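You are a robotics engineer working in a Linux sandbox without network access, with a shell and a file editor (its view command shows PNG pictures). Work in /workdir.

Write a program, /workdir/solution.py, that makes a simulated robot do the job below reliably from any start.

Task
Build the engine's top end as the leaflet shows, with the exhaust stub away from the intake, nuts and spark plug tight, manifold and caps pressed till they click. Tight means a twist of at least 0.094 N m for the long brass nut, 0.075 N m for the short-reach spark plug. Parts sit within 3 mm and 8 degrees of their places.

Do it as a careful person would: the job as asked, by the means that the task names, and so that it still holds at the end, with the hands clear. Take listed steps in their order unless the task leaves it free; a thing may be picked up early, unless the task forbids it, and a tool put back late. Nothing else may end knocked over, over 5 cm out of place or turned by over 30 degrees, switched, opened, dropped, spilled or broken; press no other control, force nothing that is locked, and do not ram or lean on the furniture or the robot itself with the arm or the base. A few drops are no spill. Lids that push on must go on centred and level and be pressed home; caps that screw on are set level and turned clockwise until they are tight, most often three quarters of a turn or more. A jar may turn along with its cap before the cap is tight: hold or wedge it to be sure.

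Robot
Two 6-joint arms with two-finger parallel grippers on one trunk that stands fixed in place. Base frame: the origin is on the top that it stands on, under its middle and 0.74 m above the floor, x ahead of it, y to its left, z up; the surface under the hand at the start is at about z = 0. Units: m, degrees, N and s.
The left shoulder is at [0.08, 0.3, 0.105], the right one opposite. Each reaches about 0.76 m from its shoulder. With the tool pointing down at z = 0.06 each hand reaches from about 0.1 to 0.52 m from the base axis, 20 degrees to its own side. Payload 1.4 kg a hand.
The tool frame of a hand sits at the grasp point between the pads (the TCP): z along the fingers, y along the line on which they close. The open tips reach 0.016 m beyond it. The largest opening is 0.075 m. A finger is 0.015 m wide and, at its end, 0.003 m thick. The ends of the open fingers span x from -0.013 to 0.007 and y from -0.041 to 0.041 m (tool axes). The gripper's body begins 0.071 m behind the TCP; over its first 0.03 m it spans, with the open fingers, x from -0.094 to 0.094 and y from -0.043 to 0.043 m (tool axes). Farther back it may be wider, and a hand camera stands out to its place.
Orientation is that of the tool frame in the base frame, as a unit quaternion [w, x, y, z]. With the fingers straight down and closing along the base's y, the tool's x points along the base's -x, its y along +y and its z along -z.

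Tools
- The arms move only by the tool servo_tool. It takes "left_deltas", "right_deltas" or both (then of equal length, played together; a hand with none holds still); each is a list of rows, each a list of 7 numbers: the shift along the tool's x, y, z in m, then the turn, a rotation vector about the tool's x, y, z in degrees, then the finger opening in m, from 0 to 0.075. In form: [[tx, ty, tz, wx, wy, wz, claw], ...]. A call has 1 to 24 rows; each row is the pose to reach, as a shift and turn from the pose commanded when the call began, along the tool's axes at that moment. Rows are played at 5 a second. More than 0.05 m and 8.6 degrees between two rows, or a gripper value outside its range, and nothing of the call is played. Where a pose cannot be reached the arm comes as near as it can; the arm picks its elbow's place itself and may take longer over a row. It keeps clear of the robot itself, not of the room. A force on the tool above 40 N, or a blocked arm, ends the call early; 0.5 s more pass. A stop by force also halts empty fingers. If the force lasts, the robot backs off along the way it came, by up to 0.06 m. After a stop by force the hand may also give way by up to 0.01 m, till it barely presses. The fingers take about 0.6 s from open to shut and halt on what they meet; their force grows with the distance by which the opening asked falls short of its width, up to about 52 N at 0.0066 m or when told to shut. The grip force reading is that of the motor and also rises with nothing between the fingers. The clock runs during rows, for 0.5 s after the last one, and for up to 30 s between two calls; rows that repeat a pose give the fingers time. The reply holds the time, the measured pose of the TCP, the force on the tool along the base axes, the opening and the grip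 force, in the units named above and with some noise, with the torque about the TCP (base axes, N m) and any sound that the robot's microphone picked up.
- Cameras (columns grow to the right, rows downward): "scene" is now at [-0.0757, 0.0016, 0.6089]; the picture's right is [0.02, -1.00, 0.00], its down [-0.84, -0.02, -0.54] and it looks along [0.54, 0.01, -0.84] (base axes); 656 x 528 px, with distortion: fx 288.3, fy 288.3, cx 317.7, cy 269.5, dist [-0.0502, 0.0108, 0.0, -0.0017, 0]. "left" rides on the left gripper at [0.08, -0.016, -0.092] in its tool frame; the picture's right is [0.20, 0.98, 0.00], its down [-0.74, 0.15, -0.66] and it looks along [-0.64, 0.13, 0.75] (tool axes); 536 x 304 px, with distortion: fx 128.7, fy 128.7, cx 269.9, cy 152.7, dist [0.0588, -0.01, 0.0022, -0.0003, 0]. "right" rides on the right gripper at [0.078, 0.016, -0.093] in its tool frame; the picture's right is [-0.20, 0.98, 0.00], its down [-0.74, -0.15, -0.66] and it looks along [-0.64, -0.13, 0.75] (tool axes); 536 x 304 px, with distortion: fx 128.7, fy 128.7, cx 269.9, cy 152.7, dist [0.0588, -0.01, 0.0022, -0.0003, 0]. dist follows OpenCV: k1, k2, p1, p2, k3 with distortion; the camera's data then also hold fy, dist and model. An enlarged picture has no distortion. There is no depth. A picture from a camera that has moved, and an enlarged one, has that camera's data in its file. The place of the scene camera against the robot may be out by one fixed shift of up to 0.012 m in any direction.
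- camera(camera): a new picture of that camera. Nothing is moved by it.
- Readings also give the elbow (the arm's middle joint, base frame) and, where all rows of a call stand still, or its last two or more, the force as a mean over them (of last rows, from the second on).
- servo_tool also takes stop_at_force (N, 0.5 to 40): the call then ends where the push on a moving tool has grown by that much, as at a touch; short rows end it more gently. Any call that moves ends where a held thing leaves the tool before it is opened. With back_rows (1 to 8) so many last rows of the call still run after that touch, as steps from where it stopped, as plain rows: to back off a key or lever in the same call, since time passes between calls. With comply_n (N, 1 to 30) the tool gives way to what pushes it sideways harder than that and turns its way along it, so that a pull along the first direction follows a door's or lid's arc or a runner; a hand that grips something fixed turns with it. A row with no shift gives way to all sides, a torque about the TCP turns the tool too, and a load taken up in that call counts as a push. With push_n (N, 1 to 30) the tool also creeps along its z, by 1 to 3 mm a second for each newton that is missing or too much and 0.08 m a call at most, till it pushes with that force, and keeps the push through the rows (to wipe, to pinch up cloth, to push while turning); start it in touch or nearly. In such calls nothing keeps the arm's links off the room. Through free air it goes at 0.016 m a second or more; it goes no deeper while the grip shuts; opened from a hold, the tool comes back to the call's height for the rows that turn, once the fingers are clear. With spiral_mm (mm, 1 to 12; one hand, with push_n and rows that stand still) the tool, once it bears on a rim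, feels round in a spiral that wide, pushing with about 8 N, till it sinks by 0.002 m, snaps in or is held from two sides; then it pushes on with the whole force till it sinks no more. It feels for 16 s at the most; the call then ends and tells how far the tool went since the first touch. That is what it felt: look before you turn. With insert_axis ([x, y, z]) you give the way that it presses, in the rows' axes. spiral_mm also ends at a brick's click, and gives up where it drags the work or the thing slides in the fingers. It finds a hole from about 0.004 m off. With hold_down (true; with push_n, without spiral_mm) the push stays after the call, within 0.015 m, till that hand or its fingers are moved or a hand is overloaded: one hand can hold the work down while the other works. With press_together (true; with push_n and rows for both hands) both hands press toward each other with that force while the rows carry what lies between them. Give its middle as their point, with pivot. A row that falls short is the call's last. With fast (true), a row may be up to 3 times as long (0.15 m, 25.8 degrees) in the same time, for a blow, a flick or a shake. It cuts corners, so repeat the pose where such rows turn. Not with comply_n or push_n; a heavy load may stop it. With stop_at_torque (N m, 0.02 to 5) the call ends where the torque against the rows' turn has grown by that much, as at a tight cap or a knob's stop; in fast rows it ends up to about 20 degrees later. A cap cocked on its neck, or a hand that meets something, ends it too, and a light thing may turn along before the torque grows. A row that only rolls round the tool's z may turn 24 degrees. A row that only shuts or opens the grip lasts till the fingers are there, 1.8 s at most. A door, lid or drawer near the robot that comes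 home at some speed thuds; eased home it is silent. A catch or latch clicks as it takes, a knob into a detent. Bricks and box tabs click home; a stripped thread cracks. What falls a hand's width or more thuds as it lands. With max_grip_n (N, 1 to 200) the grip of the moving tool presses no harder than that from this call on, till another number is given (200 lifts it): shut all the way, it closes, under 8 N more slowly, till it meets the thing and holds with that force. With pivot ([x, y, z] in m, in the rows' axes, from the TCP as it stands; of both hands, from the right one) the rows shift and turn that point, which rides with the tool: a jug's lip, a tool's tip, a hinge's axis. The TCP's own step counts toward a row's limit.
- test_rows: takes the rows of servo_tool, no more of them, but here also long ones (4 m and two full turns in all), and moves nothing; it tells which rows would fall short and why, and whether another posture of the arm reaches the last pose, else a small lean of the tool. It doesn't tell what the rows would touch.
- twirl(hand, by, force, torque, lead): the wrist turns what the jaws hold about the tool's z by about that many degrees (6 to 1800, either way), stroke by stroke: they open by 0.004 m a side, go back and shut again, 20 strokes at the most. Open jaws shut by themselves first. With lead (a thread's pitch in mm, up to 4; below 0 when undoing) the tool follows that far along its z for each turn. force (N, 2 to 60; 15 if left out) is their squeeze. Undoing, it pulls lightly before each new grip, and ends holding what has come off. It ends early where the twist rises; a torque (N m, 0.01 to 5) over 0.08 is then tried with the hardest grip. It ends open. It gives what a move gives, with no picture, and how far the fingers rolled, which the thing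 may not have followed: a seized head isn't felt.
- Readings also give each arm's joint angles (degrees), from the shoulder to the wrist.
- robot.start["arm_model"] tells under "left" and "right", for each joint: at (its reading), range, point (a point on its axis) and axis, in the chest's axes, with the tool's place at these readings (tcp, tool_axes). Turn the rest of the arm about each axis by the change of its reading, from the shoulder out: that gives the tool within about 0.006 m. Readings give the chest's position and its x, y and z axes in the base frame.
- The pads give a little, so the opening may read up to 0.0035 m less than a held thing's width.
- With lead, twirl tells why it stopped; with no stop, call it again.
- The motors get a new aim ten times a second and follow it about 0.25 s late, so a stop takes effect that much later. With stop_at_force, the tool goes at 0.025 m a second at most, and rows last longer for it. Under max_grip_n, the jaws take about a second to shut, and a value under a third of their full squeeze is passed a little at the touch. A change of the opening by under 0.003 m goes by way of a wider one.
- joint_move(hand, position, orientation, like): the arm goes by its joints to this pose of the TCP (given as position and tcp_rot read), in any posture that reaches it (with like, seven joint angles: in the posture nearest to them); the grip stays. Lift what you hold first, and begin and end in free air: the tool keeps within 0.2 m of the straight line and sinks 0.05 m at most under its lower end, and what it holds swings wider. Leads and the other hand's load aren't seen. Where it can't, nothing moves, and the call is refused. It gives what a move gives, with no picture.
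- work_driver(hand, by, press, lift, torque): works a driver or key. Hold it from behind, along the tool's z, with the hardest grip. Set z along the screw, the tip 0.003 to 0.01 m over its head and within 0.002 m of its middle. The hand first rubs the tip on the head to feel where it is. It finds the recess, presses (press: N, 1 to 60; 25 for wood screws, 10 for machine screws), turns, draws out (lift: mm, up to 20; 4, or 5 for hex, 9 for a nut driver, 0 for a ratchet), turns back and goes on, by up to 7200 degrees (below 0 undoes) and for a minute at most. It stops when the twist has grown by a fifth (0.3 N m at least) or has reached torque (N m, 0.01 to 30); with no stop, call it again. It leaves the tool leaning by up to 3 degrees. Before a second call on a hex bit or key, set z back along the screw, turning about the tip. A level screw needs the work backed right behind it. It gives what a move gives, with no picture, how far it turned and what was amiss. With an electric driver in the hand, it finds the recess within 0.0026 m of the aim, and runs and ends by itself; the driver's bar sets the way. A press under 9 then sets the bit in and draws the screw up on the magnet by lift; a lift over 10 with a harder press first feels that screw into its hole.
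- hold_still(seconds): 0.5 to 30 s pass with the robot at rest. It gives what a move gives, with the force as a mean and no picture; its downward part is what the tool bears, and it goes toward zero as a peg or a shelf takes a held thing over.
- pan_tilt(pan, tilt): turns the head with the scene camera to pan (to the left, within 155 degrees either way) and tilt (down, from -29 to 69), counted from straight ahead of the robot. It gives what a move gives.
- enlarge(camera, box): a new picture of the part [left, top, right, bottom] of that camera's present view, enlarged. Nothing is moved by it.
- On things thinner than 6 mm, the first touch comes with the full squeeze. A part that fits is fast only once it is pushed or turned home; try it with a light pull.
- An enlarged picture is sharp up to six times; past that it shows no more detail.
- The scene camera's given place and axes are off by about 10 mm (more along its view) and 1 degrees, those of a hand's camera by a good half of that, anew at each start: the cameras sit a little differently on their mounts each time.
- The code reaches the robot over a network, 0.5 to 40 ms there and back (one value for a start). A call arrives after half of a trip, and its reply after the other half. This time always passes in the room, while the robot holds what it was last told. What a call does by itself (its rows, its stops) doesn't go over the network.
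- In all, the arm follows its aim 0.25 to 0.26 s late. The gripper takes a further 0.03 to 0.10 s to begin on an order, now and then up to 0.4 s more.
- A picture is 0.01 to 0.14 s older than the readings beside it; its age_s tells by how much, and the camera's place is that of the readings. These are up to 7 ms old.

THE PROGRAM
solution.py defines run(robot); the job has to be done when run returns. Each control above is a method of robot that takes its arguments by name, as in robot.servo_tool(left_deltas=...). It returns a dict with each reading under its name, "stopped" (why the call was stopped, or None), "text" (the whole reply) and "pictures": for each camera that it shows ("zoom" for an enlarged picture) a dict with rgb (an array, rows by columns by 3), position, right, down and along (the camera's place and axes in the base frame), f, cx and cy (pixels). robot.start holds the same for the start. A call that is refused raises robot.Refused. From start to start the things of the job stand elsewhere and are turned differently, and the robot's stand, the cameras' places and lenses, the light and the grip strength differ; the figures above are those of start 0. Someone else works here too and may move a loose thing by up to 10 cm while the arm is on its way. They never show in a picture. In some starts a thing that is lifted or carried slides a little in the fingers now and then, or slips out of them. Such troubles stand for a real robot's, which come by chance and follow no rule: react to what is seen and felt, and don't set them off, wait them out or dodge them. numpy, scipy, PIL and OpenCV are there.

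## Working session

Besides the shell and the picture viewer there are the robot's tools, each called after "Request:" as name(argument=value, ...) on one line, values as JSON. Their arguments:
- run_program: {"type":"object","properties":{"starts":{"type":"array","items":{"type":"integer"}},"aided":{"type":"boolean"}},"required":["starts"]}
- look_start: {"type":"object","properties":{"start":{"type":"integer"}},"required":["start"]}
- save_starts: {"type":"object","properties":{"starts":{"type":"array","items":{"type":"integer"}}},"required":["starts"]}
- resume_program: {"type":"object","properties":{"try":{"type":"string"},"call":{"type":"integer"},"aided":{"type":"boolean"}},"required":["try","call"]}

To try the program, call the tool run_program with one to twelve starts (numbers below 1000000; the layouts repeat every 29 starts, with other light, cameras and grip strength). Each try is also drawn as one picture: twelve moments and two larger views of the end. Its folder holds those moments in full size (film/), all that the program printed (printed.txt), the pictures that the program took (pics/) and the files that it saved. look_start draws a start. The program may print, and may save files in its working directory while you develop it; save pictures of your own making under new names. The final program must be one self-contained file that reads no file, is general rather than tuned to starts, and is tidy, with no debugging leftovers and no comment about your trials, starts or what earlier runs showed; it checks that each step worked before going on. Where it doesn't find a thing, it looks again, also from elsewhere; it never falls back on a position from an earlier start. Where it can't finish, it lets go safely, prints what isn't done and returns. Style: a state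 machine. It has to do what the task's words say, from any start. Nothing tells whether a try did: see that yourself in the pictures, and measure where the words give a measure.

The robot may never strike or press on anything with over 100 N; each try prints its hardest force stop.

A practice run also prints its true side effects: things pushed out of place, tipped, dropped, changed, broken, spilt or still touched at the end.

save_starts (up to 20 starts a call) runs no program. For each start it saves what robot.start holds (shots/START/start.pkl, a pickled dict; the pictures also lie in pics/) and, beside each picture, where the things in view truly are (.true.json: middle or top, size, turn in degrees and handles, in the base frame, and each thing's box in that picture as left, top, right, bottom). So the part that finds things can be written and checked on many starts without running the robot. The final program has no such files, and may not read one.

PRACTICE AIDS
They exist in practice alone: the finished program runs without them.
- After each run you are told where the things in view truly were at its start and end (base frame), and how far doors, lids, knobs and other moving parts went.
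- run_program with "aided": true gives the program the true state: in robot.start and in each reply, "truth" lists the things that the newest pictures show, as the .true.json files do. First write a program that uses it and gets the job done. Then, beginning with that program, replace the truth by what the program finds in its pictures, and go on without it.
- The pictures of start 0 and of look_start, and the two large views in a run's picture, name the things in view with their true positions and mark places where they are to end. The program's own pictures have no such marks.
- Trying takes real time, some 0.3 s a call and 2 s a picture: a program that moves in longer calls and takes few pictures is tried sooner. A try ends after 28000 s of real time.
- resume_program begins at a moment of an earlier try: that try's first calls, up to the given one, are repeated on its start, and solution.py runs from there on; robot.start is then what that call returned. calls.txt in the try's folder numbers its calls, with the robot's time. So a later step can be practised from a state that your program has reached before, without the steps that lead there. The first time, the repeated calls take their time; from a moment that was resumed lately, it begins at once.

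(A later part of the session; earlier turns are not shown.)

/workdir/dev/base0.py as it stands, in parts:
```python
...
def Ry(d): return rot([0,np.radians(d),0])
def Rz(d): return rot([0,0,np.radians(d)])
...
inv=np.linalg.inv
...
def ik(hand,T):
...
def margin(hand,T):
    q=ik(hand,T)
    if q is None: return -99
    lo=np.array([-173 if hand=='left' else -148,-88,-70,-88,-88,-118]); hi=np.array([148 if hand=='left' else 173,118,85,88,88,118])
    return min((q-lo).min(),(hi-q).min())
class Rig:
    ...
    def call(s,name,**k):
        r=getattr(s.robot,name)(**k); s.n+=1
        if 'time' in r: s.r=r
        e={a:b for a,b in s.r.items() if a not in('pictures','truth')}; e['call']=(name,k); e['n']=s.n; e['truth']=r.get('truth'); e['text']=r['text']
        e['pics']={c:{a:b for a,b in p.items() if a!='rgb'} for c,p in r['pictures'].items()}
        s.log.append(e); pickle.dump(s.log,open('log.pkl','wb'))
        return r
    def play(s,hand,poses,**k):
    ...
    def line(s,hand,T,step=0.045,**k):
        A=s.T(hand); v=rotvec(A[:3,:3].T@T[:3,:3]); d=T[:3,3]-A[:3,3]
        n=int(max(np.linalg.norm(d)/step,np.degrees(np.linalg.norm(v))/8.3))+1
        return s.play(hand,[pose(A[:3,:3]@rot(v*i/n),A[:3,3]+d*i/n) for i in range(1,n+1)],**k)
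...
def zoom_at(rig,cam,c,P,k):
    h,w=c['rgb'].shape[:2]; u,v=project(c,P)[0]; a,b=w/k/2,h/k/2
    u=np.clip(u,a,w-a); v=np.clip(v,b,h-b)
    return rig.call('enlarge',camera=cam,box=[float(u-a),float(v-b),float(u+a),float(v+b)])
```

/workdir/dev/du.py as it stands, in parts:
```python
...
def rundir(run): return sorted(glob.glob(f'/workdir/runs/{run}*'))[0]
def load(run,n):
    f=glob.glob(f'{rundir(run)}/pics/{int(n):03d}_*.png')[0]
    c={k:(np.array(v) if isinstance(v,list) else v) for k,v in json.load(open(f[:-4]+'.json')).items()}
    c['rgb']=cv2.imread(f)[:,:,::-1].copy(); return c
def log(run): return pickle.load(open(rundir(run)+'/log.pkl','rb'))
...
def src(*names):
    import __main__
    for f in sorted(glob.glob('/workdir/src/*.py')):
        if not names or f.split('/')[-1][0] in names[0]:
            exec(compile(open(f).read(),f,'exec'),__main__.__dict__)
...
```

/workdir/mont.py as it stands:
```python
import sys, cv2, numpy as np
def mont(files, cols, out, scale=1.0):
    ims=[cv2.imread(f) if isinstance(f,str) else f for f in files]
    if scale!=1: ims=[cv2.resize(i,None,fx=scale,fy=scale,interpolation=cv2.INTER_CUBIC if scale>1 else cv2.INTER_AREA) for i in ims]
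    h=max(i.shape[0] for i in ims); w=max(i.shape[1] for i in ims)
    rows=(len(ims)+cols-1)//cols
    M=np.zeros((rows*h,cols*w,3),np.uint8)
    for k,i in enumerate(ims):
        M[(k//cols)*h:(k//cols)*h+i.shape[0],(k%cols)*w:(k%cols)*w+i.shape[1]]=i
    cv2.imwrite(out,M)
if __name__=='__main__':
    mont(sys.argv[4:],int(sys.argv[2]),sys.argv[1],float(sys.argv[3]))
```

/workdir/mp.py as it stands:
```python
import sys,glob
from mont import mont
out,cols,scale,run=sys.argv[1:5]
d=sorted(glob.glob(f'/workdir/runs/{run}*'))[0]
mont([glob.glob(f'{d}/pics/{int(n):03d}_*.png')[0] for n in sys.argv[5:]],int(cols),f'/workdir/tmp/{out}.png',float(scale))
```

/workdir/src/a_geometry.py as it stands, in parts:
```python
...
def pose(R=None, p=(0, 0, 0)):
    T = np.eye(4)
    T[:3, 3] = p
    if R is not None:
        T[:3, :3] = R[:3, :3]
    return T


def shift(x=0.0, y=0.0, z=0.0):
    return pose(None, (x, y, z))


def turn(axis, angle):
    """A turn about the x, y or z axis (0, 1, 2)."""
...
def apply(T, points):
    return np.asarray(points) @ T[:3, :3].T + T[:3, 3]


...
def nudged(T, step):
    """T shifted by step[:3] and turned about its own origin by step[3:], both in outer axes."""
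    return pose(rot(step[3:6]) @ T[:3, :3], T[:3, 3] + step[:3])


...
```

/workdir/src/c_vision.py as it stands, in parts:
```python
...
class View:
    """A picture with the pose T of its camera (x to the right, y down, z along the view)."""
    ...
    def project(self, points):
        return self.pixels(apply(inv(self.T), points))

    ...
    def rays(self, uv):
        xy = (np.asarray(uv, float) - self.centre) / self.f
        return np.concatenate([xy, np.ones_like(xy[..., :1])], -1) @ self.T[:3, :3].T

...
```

View /workdir/tmp/a.png

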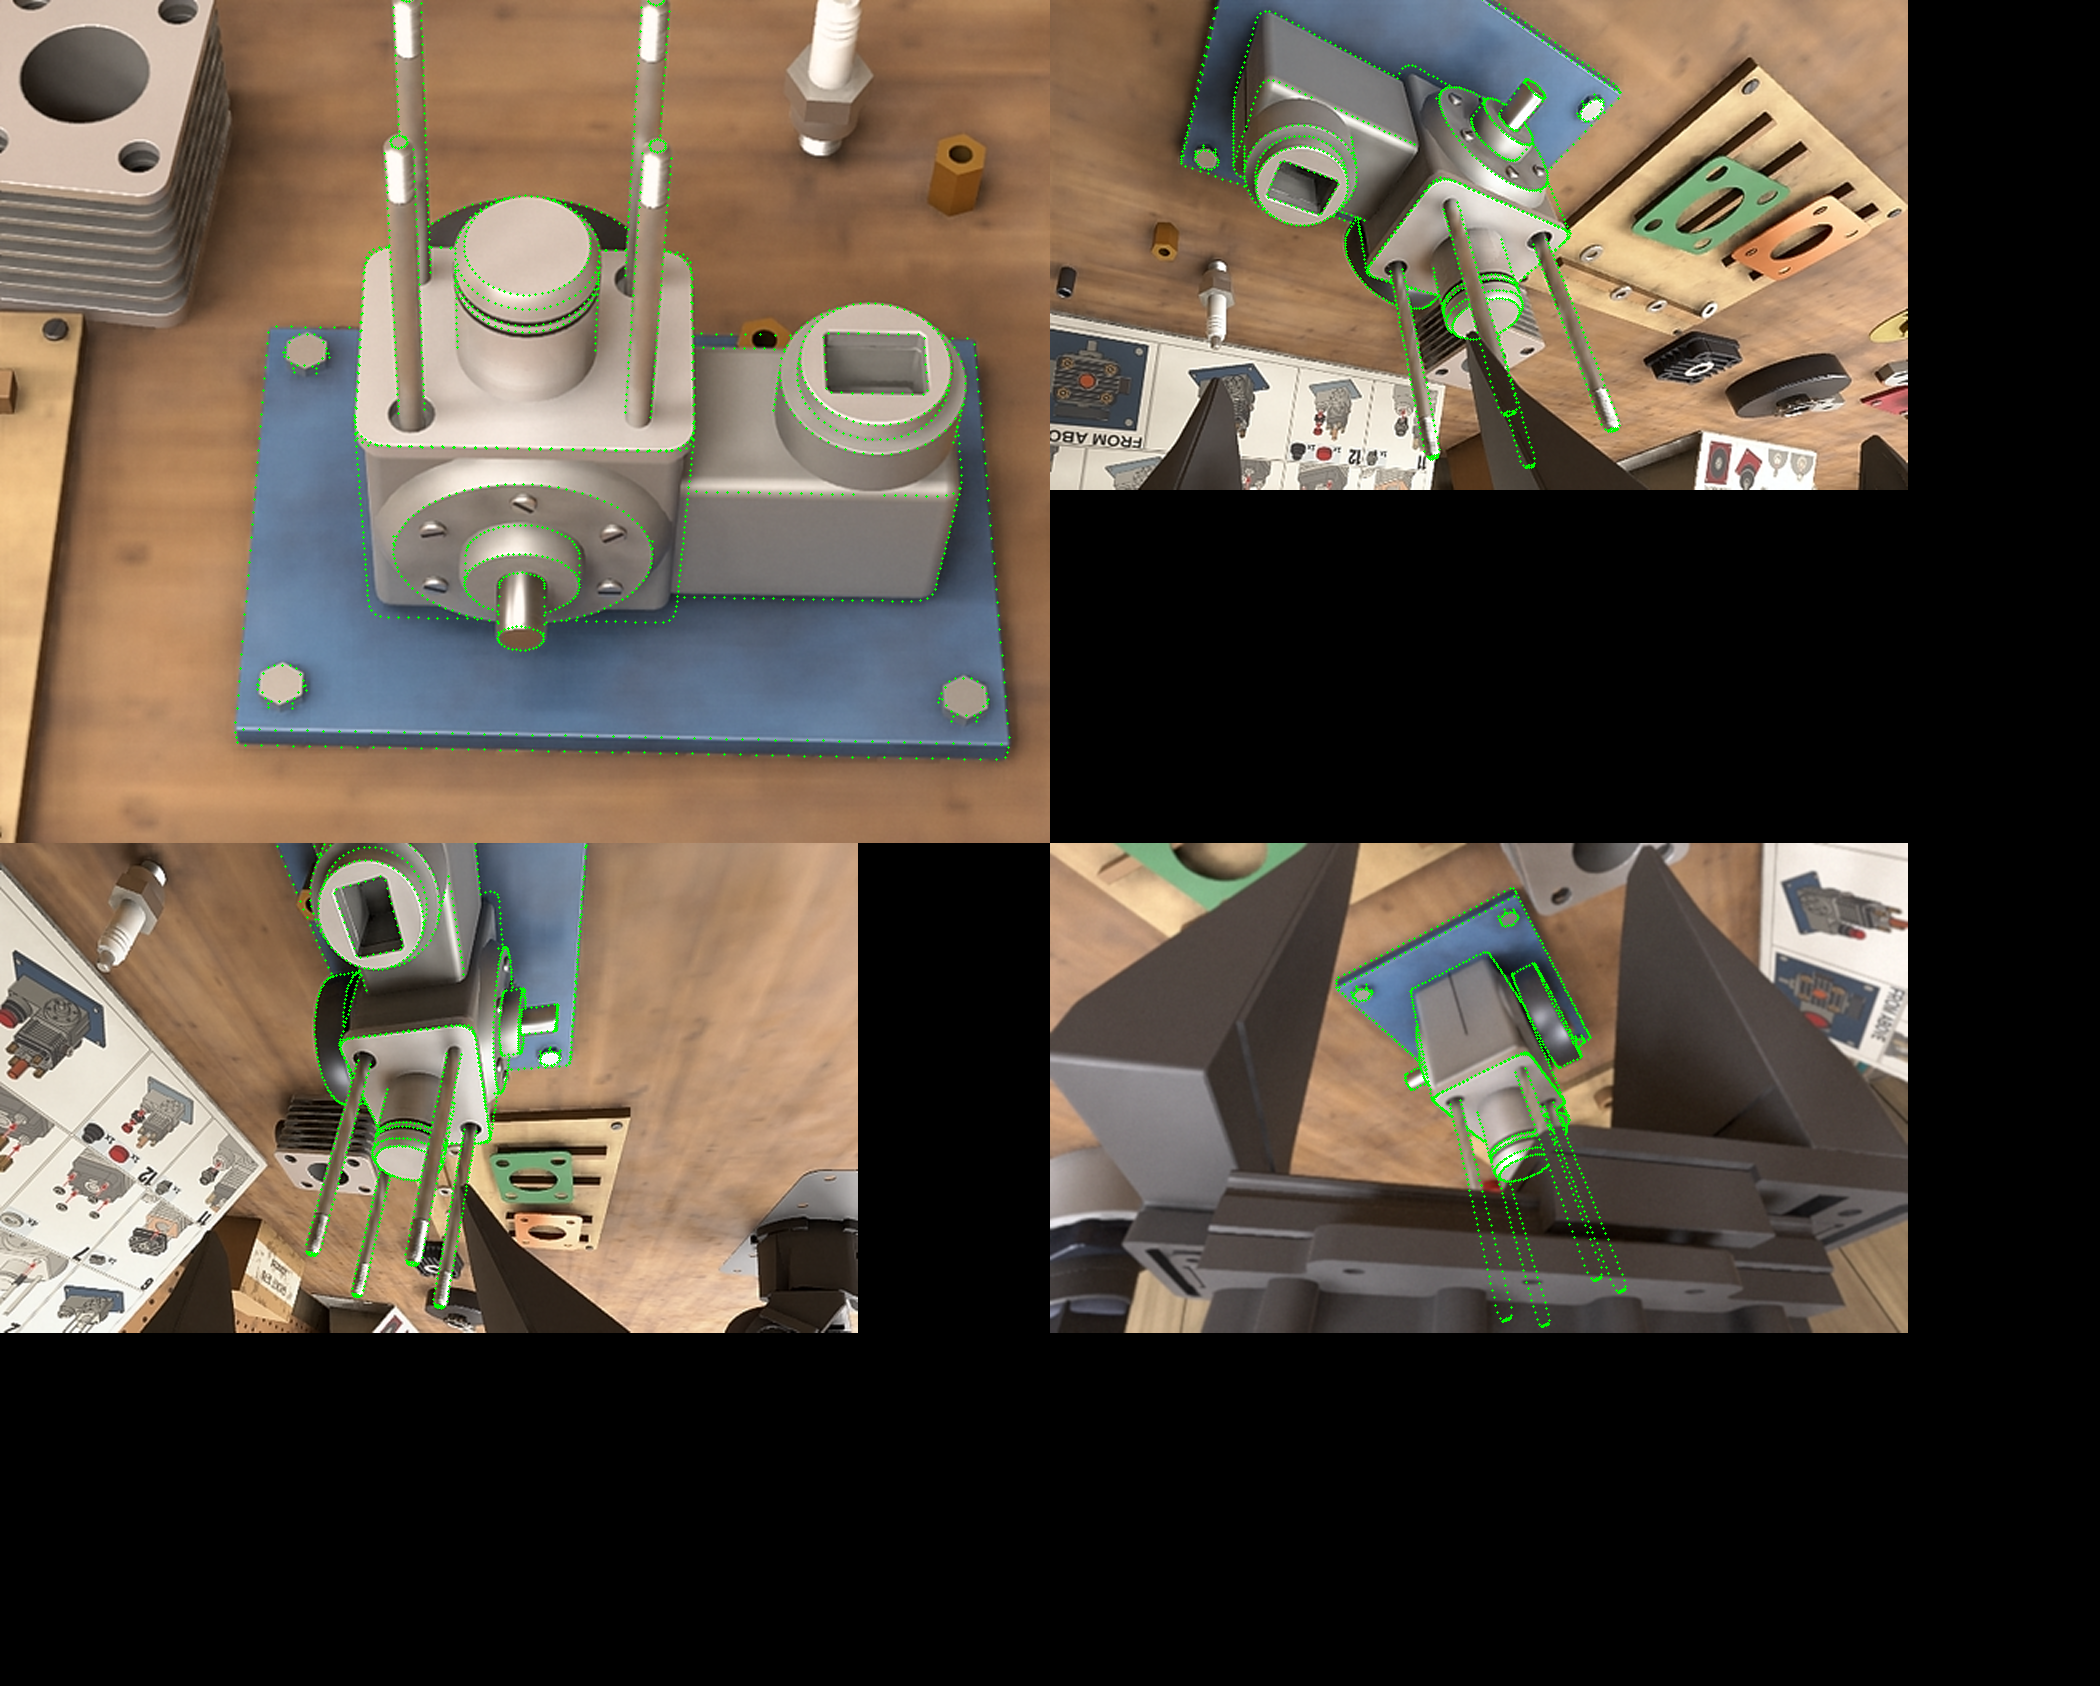

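```bash
cd /workdir; cat > src/d_kinematics.py <<'EOF'


# ---------------------------------------------------------------- kinematics

SIDE = {"left": 1, "right": -1}
DOWN = pose(np.diag([-1.0, 1.0, -1.0]))
FLANGE = pose(np.array([[0, 0, 1.0], [0, 1, 0], [-1, 0, 0]]), (166.3, 0, -44))
AXES = (2, 1, 1, 1, 2, 0)
LINKS = ((0, 0, 0), (20, 0, 0), (0, 0, 264), (245, 0, 60), (74, 0, 0), (0, 0, 0))
MASSES = ((1, 1.3, (0, 0, 132)), (2, 0.9, (122, 0, 54)), (3, 0.47, (60, 0, 50)), (4, 0.4, (10, 0, 0)),
          (5, 0.6, (65, 0, -3)))


def foot(hand):
    return np.array([60.0, 300.0 * SIDE[hand], 105.0])


def chain(hand, q):
    """The frames of the six links and of the tool."""
    frames, T = [], shift(*foot(hand))
    for axis, link, angle in zip(AXES, LINKS, q):
        joint = turn(axis, angle)
        joint[:3, 3] = link
        T = T @ joint
        frames.append(T)
    return frames + [T @ FLANGE]


def joints(hand, T):
    """The joint angles for a tool pose, or None beyond the arm's length."""
    wrist = T @ inv(FLANGE)
    x, y, z = wrist[:3, 3] - foot(hand)
    swing = math.degrees(math.atan2(y, x))
    M = turn(2, -swing) @ wrist
    sway, pitch = math.asin(max(-1, min(1, M[1, 0]))), math.atan2(-M[2, 0], M[0, 0])
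    roll = math.atan2(-M[1, 2], M[1, 1])
    out, up = math.hypot(x, y) - 20 - 74 * math.cos(pitch), z + 74 * math.sin(pitch)
    upper, fore = 264, math.hypot(245, 60)
    cosine = (out * out + up * up - upper * upper - fore * fore) / (2 * upper * fore)
    if abs(cosine) > 1:
        return None
    bend = math.acos(cosine)
    shoulder = math.atan2(out, up) - math.atan2(fore * math.sin(bend), upper + fore * cosine)
    elbow = bend - math.atan2(245, 60)
    return np.r_[swing, np.degrees([shoulder, elbow, pitch - shoulder - elbow, sway, roll])]


def leeway(q):
    """How far the joints are from their nearest end."""
    if q is None:
        return -99.0
    return float(min((q - (-148, -88, -72, -88, -88, -118)).min(), ((148, 118, 85, 88, 88, 118) - q).min()))


def burden(frames, load):
    """The torques (N m) that gravity puts on the joints with a load (kg) in the hand."""
    torque = np.zeros(6)
    for link, mass, centre in (*MASSES, (6, load, (0, 0, 15))):
        x, y, _ = apply(frames[link], centre)
        for j in range(1, min(link, 5) + 1):
            axis, origin = frames[j][:3, AXES[j]], frames[j][:3, 3]
            torque[j] += 0.00981 * mass * (axis[1] * (x - origin[0]) - axis[0] * (y - origin[1]))
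    return torque
EOF
cat > dev/cal1.py <<'EOF'
from du import *
src('acd')
from scipy.optimize import least_squares
from scipy.spatial.transform import Rotation
P,TT=pickle.load(open('ba2.pkl','rb')); L=log('004')
D={'left':[],'right':[]}
for n,T in TT.items():
    e=L[n-1]; h=e['call'][1]['camera']
    if h=='scene': continue
    w,x,y,z=e[h+'_tcp_rot']; R=pose(Rotation.from_quat([x,y,z,w]).as_matrix(),1000*np.array(e[h+'_position']))
    v=View(load('004',n)); q=joints(h,R); D[h].append((q,inv(R)@v.read,T,burden(chain(h,q),0)))
for h in D: print(h,D[h][0][1], np.std([d[1] for d in D[h]],0).max())
def res(x,show=False):
    r=[]
    for k,h in enumerate(D):
        p=x[3+18*k:21+18*k]
        for q,M,T,tau in D[h]:
            g=gap(chain(h,q+p[:6]+p[6:12]*tau)[-1]@nudged(M,p[12:18]),shift(322+x[0],x[1])@turn(2,x[2])@T)
            if show: print(h,q.round(),tau.round(2),g.round(1))
            r.append(g*[1,1,1,4,4,4])
        r.append(p/np.r_[[3]*6,[.3,.3,.3,1,1,1],[5]*3,[.5]*3])
    return np.concatenate(r)
s=least_squares(res,np.zeros(39)); res(s.x,True); print(s.x[:3]); print(s.x[3:].reshape(-1,6).round(2))
EOF
cd dev; python3 cal1.py
```

```text
Traceback (most recent call last):
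  File "/workdir/dev/cal1.py", line 8, in <module>
    e=L[n-1]; h=e['call'][1]['camera']
                ~~~~~~~~~~~~^^^^^^^^^^
KeyError: 'camera'
```

```bash
cd /workdir; sed -n 12,22p runs/004_start0/calls.txt; cd dev; sed -i "s/    e=L\[n-1\]; h=/    e=[l for l in L if l['pics']][sorted(int(f.split('\/')[-1][:3]) for f in glob.glob(rundir('004')+'\/pics\/*.png') if '000_' not in f).index(n)]; h=/" cal1.py; python3 cal1.py
```

```text
12 7.4 s camera
13 7.5 s enlarge
14 7.5 s enlarge
15 9.2 s servo_tool
16 9.9 s servo_tool
17 9.9 s camera
18 10.0 s enlarge
19 10.0 s enlarge
20 11.7 s servo_tool
21 12.4 s servo_tool
22 12.4 s camera
left [[  0.2025  -0.7395  -0.6419  79.5624]
 [  0.9793   0.1534   0.1322 -16.8159]
 [  0.0007  -0.6554   0.7553 -91.6104]
 [  0.       0.       0.       1.    ]] 0.5183977568038294
right [[ -0.2028  -0.7395  -0.6419  76.7325]
 [  0.9792  -0.1539  -0.132   16.7598]
 [ -0.0012  -0.6553   0.7553 -93.4861]
 [  0.       0.       0.       1.    ]] 0.6492107045759666
left [-28.  -8.  14.  64.  -0.   2.] [ 0.    4.33  5.41  0.68  0.   -0.  ] [-0.4 -0.6 -0.1 -0.2 -0.2 -0.1]
left [-38.  -5.   7.  62.  -1.   2.] [ 0.    4.78  5.46  0.8   0.   -0.  ] [-0.1  0.5 -0.1 -0.   0.1 -0. ]
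left [-47. -13.  14.  54.   1.  39.] [ 0.    3.94  5.64  0.99 -0.02 -0.01] [-1.5 -0.7 -0.5  0.1 -0.2 -0.3]
left [-45. -19.  23.  50.   3.  86.] [ 0.    3.16  5.71  1.01 -0.03 -0.01] [-0.4 -0.9  0.3  0.2 -0.  -0.2]
left [-38. -10.   8.  66.  -1. -38.] [0.   4.01 5.37 0.8  0.01 0.  ] [ 0.5  0.  -0.4 -0.2 -0.  -0. ]
left [-52.  -7.  14.  63.  -3. -42.] [0.   4.52 5.43 0.68 0.03 0.  ] [ 1.4  0.8 -0.2  0.3  0.3  0.2]
left [-33.  -6.  24.  63.   0.  57.] [ 0.    4.43  5.26  0.46 -0.02 -0.  ] [-1.1  0.9 -0.2 -0.1 -0.1  0.3]
left [-27.  -3.  21.  57.   1.  98.] [ 0.    4.99  5.41  0.61 -0.02 -0.  ] [ 1.7 -0.   1.   0.1  0.1  0.1]
right [35. -4. 10. 63. -2.  5.] [ 0.    4.93  5.42  0.69  0.01 -0.  ] [ 0.2  0.   0.5  0.3  0.1 -0.2]
right [44.  1.  1. 63. -2.  4.] [0.   5.61 5.46 0.79 0.01 0.  ] [-0.3  0.2  0.9  0.   0.2 -0.2]
right [ 52.  -6.   9.  52.  -4. -34.] [0.   4.81 5.66 0.99 0.03 0.01] [-0.3 -0.9 -0.5  0.  -0.   0. ]
right [ 52. -12.  18.  50.  -7. -80.] [0.   4.11 5.71 0.99 0.05 0.01] [-0.5  0.7 -0.1 -0.2 -0.1  0.2]
right [44. -4.  3. 66. -2. 44.] [ 0.    4.83  5.39  0.8  -0.   -0.  ] [-0.9  0.7  0.2  0.1 -0.3  0.1]
right [56.  0.  8. 63.  1. 47.] [ 0.    5.49  5.43  0.68 -0.02 -0.  ] [ 0.3  0.2 -0.6 -0.2  0.   0. ]
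right [59.  5. 15. 60.  0. 59.] [ 0.    6.    5.25  0.46 -0.02 -0.  ] [ 0.5 -0.3 -0.5 -0.1 -0.   0. ]
right [55. -7. 24. 64. -1. 15.] [ 0.    4.28  5.25  0.45  0.   -0.  ] [ 0.  -0.3 -0.1 -0.1  0.1 -0. ]
right [ 40.  -1.  18.  62.  -2. -50.] [0.   5.17 5.26 0.46 0.03 0.  ] [ 0.4  0.2 -0.6  0.2  0.1 -0. ]
right [ 34.   2.  17.  57.  -2. -91.] [0.   5.62 5.39 0.59 0.03 0.  ] [ 0.5 -0.5  0.7 -0.  -0.2 -0. ]
[-12.5028   4.074   -0.8154]
[[ -0.42   0.01  -0.22  -0.02   0.98   0.51]
 [ -0.    -0.01   0.02   0.28   0.01  -0.05]
 [-12.88  -3.13  -1.38   0.33   0.17   0.12]
 [ -1.17   0.53  -0.26   1.7    0.26   1.72]
 [ -0.    -0.02   0.01   0.58   0.16  -0.03]
 [  9.21   1.04  -4.75  -0.4   -0.44   0.05]]
```

```bash
cd /workdir; cat >> dev/du.py <<'EOF'
def pics(run):
    fs=sorted((int(f.split('/')[-1].split('_')[0]) for f in glob.glob(rundir(run)+'/pics/*.png') if '/000_' not in f))
    return [(n,e) for n,e in zip(fs,[l for l in log(run) if l['pics']])]
EOF
sed -i "s/e\['n'\]=s.n;/e['n']=s.n; e['tag']=getattr(s,'tag',None);/" dev/base0.py
cat > solution.py <<'EOF'
import sys; sys.path.insert(0,'/workdir/dev')
from base0 import *
def run(robot):
    rig=Rig(robot)
    C={h:robot.start['pictures'][h] for h in SIDE}; T0={h:rig.T(h) for h in SIDE}
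    def hz(h,P,k): zoom_at(rig,h,C[h],(T0[h]@inv(rig.T(h))@np.r_[P,1])[:3],k)
    for h in ('left','right'):
        rig.joints(h,np.array([SIDE[h]*25,-10,15,70,0,0.]))
        for w in (0,0.012,0.035,0.058,0.075):
            rig.claw[h]=w; rig.play(h,[rig.T(h)]*3); rig.tag=('own',h,w)
            hz(h,(rig.T(h)@[-0.02,0,-0.03,1])[:3],2.5)
    sc=robot.start['pictures']['scene']; h='right'
    for q in ([55,-25,0,20,0,0],[55,-25,0,20,0,90],[55,-25,0,20,0,-90],[55,-25,0,20,0,45],[55,-25,0,20,0,-45],[35,-15,-5,-50,60,0],[35,-15,-5,-50,60,100],[45,-15,-5,-50,20,-110]):
        rig.joints(h,np.array(q,float)); rig.play(h,[rig.T(h)]); rig.tag=('grip',)
        zoom_at(rig,'scene',sc,(rig.T(h)@[-0.02,0,-0.05,1])[:3],3)
    rig.joints(h,np.array([0,-10,15,70,0,0.]))
    things=[('right','reed',.305,-.263,.027),('right','cap',.246,-.224,.031),('right','dowel',.28,-.385,.019),('right','nut',.352,-.438,.009),('right','manifold',.42,-.20,.015),('right','red',.185,-.35,.008),('right','plug',.446,-.077,.034),
      ('left','green',.269,.19,.018),('left','copper',.258,.29,.018),('left','washer',.344,.258,.019),('left','head',.393,.413,.012),('left','cyl',.425,.123,.028)]
    for h,name,x,y,z in things:
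        a=np.degrees(np.arctan2(y-0.3*SIDE[h],x-0.06))
        for roll in (-95,0,95):
            R=Rz(a+roll)@Ry(-10)@DOWN; back=Rz(a+roll)@[-1,0,0]
            high=0.085
            if name in('plug','cyl'):
                if roll!=SIDE[h]*-95: continue
                high=0.11
            T=pose(R,np.array([x,y,high])+back*0.02)
            if margin(h,T)<0: print('unreach',name,roll); continue
            rig.joints(h,ik(h,T)); rig.line(h,T); rig.tag=(name,h,x,y,z)
            hz(h,[x,y,z],3.2 if name in('green','copper','head','cyl','plug') else 4.5)
EOF
```

```text
(no output)
```

Request:
run_program(starts=[0], aided=true)

```text
start 0: the program ran to its end; ended at 202 s after 147 calls; force stops 0; side effects: none; picture: runs/005_start0/film.png
truly, at the start (base frame, m): hollow dowel middle [0.487, -0.166, 0.01], turned 64.0 degrees; hollow dowel middle [0.28, -0.385, 0.019], turned -111.0 degrees; green base gasket middle [0.269, 0.19, 0.018], turned -86.0 degrees; finned cylinder middle [0.425, 0.123, 0.028], turned 174.0 degrees; copper head gasket middle [0.258, 0.29, 0.018], turned -90.0 degrees; cylinder head middle [0.393, 0.413, 0.012], turned -84.0 degrees; thick head washer middle [0.333, 0.321, 0.014], turned -89.0 degrees; thick head washer middle [0.344, 0.258, 0.019], turned -90.0 degrees; thick head washer middle [0.345, 0.211, 0.019], turned -90.0 degrees; thick head washer middle [0.329, 0.158, 0.011], turned -91.0 degrees; reed valve middle [0.305, -0.263, 0.027], turned 134.0 degrees; long brass nut middle [0.428, -0.113, 0.009], turned -100.0 degrees; long brass nut middle [0.352, -0.438, 0.009], turned -122.0 degrees; long brass nut middle [0.521, -0.385, 0.009], turned -32.0 degrees; long brass nut middle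 [0.357, -0.056, 0.017], turned 15.0 degrees; short-reach spark plug middle [0.446, -0.077, 0.034], turned 176.0 degrees
truly, at the end (base frame, m): hollow dowel middle [0.487, -0.166, 0.01], turned 64.0 degrees; hollow dowel middle [0.28, -0.385, 0.019], turned -111.0 degrees; green base gasket middle [0.269, 0.19, 0.018], turned -86.0 degrees; finned cylinder middle [0.425, 0.123, 0.028], turned 174.0 degrees; copper head gasket middle [0.258, 0.29, 0.018], turned -90.0 degrees; cylinder head middle [0.393, 0.413, 0.012], turned -84.0 degrees; thick head washer middle [0.333, 0.321, 0.014], turned -89.0 degrees; thick head washer middle [0.344, 0.258, 0.019], turned -90.0 degrees; thick head washer middle [0.345, 0.211, 0.019], turned -90.0 degrees; thick head washer middle [0.329, 0.158, 0.011], turned -91.0 degrees; reed valve middle [0.305, -0.263, 0.027], turned 134.0 degrees; long brass nut middle [0.428, -0.113, 0.009], turned -100.0 degrees; long brass nut middle [0.352, -0.438, 0.009], turned -122.0 degrees; long brass nut middle [0.521, -0.385, 0.009], turned -32.0 degrees; short-reach spark plug middle [0.446, -0.077, 0.034], turned 176.0 degrees; orange suppressor cap middle [0.246, -0.224, 0.031], turned -111.0 degrees
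unreach plug 95
```

```bash
cd /workdir/dev; python3 - <<'EOF'
from du import *
L=pics('005'); print([(n,e['tag'][0]) for n,e in L])
print([(e['left_grip_width'],e['right_grip_width'],e['right_grasp_force']) for n,e in L[:10]])
mont([load('005',n)['rgb'][:,:,::-1] for n,e in L if e['tag'][0]=='grip'][:8],3,'../tmp/a.png',0.8)
mont([load('005',n)['rgb'][:,:,::-1] for n,e in L if e['tag'][0]=='own'][4:],2,'../tmp/b.png',1.2)
EOF
```

```text
[(3, 'own'), (5, 'own'), (8, 'own'), (10, 'own'), (12, 'own'), (16, 'own'), (18, 'own'), (20, 'own'), (22, 'own'), (25, 'own'), (28, 'grip'), (32, 'grip'), (36, 'grip'), (40, 'grip'), (43, 'grip'), (47, 'grip'), (50, 'grip'), (55, 'grip'), (61, 'reed'), (65, 'reed'), (68, 'reed'), (72, 'cap'), (75, 'cap'), (79, 'cap'), (84, 'dowel'), (88, 'dowel'), (91, 'dowel'), (96, 'nut'), (99, 'nut'), (103, 'nut'), (106, 'manifold'), (110, 'manifold'), (113, 'manifold'), (118, 'red'), (121, 'red'), (125, 'red'), (128, 'green'), (132, 'green'), (135, 'green'), (139, 'copper'), (142, 'copper'), (145, 'copper'), (150, 'washer'), (153, 'washer'), (156, 'washer'), (160, 'head'), (163, 'head'), (166, 'head'), (171, 'cyl')]
[(0.0, 0.075, 0.0), (0.012, 0.075, 0.1), (0.035, 0.075, 0.0), (0.058, 0.075, 0.1), (0.075, 0.075, 0.0), (0.075, 0.0, 40.2), (0.075, 0.012, 0.0), (0.075, 0.035, 0.1), (0.075, 0.058, 0.1), (0.075, 0.075, 0.0)]
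```

View /workdir/tmp/a.png

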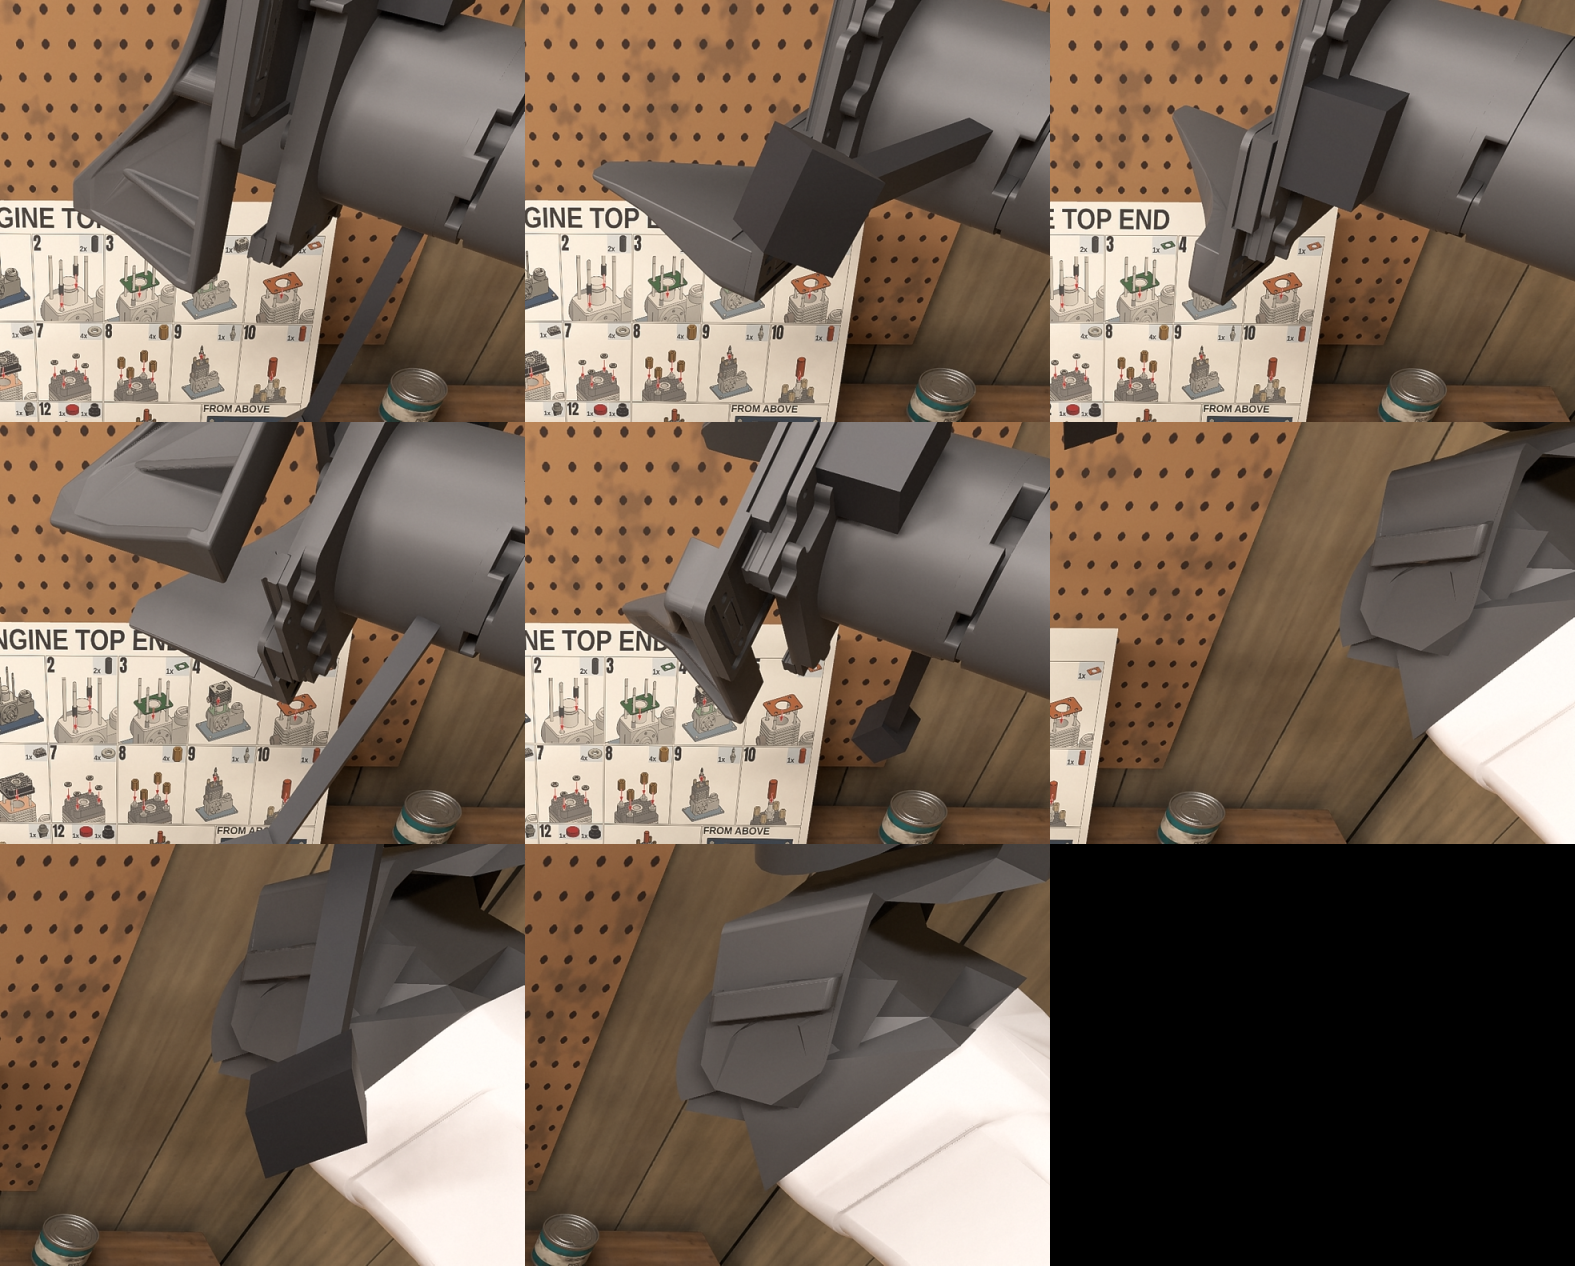

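View /workdir/tmp/b.png

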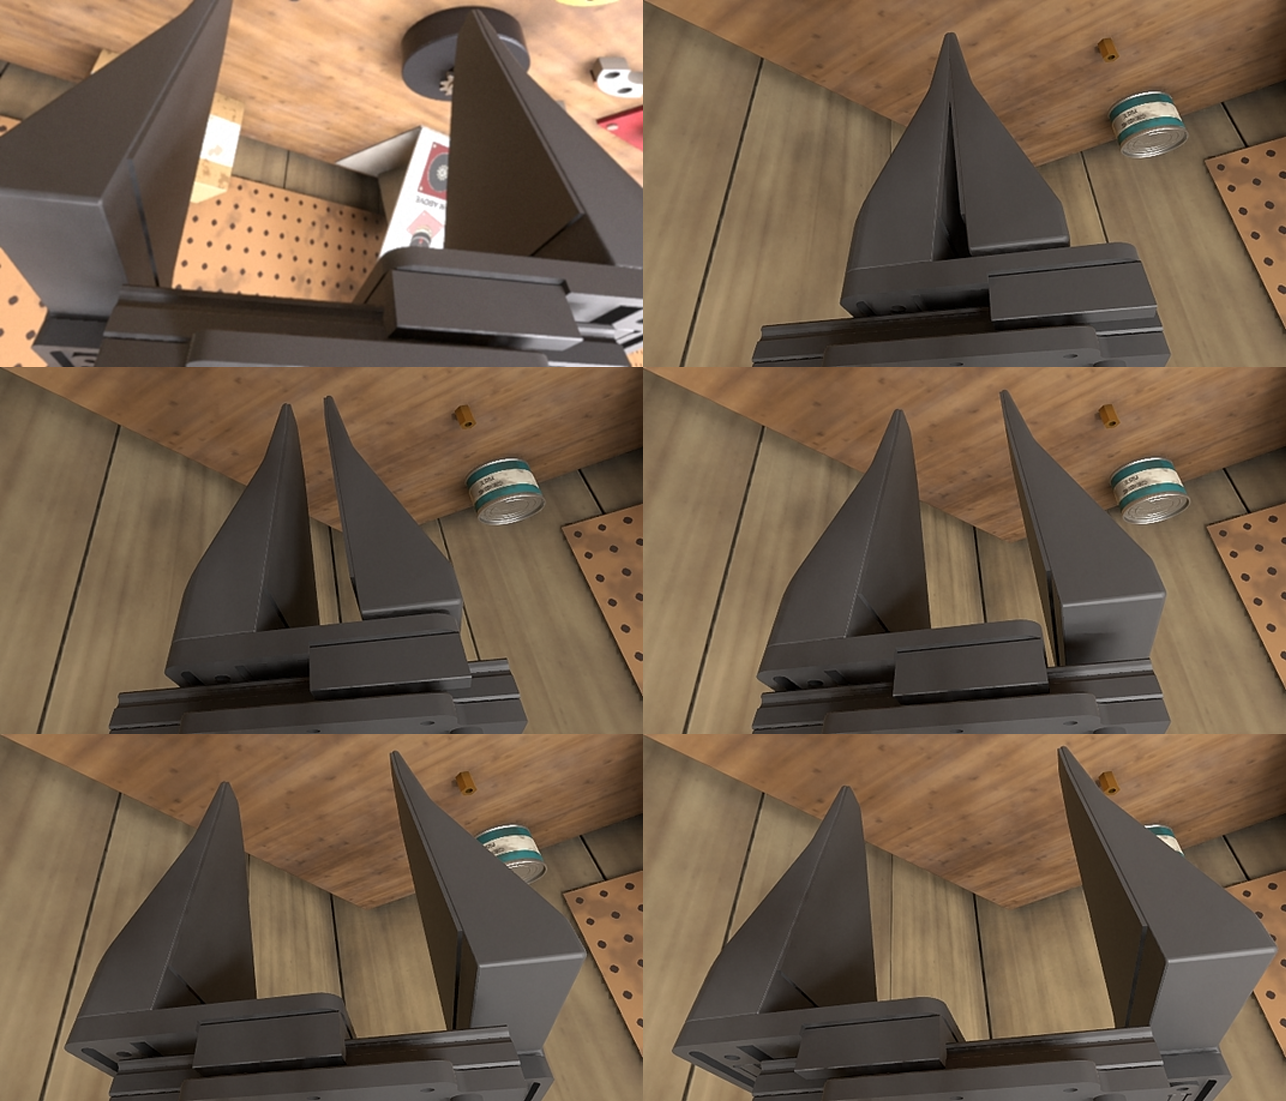

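```bash
cd /workdir/dev; cat >> du.py <<'EOF'
def tool(e,h):
    from scipy.spatial.transform import Rotation
    w,x,y,z=e[h+'_tcp_rot']; T=np.eye(4); T[:3,:3]=Rotation.from_quat([x,y,z,w]).as_matrix(); T[:3,3]=1000*np.array(e[h+'_position']); return T
EOF
cat > f1.py <<'EOF'
from du import *
src('acd')
from scipy.optimize import least_squares
L=dict(pics('005')); v=View(load('005',25)); M=inv(tool(L[25],'right'))@v.read
px=lambda u,w,k:(np.array([u-643*(k%2),w-367*(k//2)])+.5)/1.2-.5
def res(x):
    v.T=nudged(M,np.r_[x,0,0,0])
    return (v.project(np.array([[0,-38.7,16],[0,38.7,16],[0,0,16],[0,-18.7,16],[0,18.7,16]]))-[px(846,786,5),px(1063,747,5),px(950,33,1),px(899,409,3),px(1004,390,3)]).ravel()
s=least_squares(res,np.zeros(3)); print(s.x,s.fun,v.eye)
def onY(u,w,k,y):
    r=v.rays(px(u,w,k)); return (v.eye+r*(y-v.eye[1])/r[1]).round(1)
print('L rear',[onY(*p,5,-37.5) for p in [(851,790),(861,815),(866,900),(874,998)]])
print('L front',[onY(*p,5,-37.5) for p in [(846,790),(815,870),(757,1008)]])
print('R',[onY(*p,5,37.5) for p in [(1058,750),(1061,778),(1118,1027),(1155,925)]])
def tri(a,b,s,wa=75,wb=35):
    ra,rb=v.rays(px(*a)),v.rays(px(*b)); d=np.array([0,s*(wa-wb)/2,0]); t=np.linalg.lstsq(np.c_[ra,-rb],d,rcond=None)[0]
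    return (v.eye+ra*t[0]-[0,s*wa/2,0]).round(1)
print('R corners',tri((1167,961,5),(1063,604,3),1),tri((1275,947,5),(1165,594,3),1),tri((1155,925,5),(1053,571,3),1),tri((1240,1047,5),(1152,682,3),1),tri((1112,812,5),(1036,452,3),1))
print('L corners',tri((757,1008,5),(845,637,3),-1,75,35),tri((684,1014,5),(769,643,3),-1),tri((721,949,5),(789,583,3),-1),tri((672,1050,5),(757,677,3),-1),tri((803,1030,5),(897,655,3),-1),tri((945,1019,5),(1046,644,3),-1),tri((800,850,5),(868,476,3),-1))
EOF
python3 f1.py; cd ..; python3 mp.py a 3 1 005 61 65 72 84 96 106 118 128 139 150 160 171
```

```text
[ 1.6797  0.7517 -3.96  ] [-0.2546 -1.1258  0.1506  0.6825  0.3412 -0.0699 -0.1174 -0.2951 -0.1343  0.7235] [ 79.3269  17.7972 -97.7489]
L rear [array([ -2.4, -37.5,  15.5]), array([-13.5, -37.5,  13.9]), array([-31.5, -37.5, -11.9]), array([-52. , -37.5, -37.8])]
L front [array([  0.5, -37.5,  12. ]), array([  2.7, -37.5, -26. ]), array([  6.2, -37.5, -64.2])]
R [array([-2.7, 37.5, 19.2]), array([-12.3,  37.5,  15.5]), array([-42.8,  37.5, -55.8]), array([ 18.5,  37.5, -62.7])]
R corners [ -1.7   5.9 -58.8] [ -1.3  25.5 -58.4] [  3.    5.  -53.7] [-39.2  25.8 -63.4] [  1.1   7.  -18.7]
L corners [  1.   -3.9 -61.8] [  2.9 -19.7 -62.5] [ -4.9 -25.7 -42.6] [ -2.3 -23.5 -67.6] [ -0.8   7.2 -66.3] [ -3.3  36.3 -65.5] [  6.8  -3.9 -21.5]
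```

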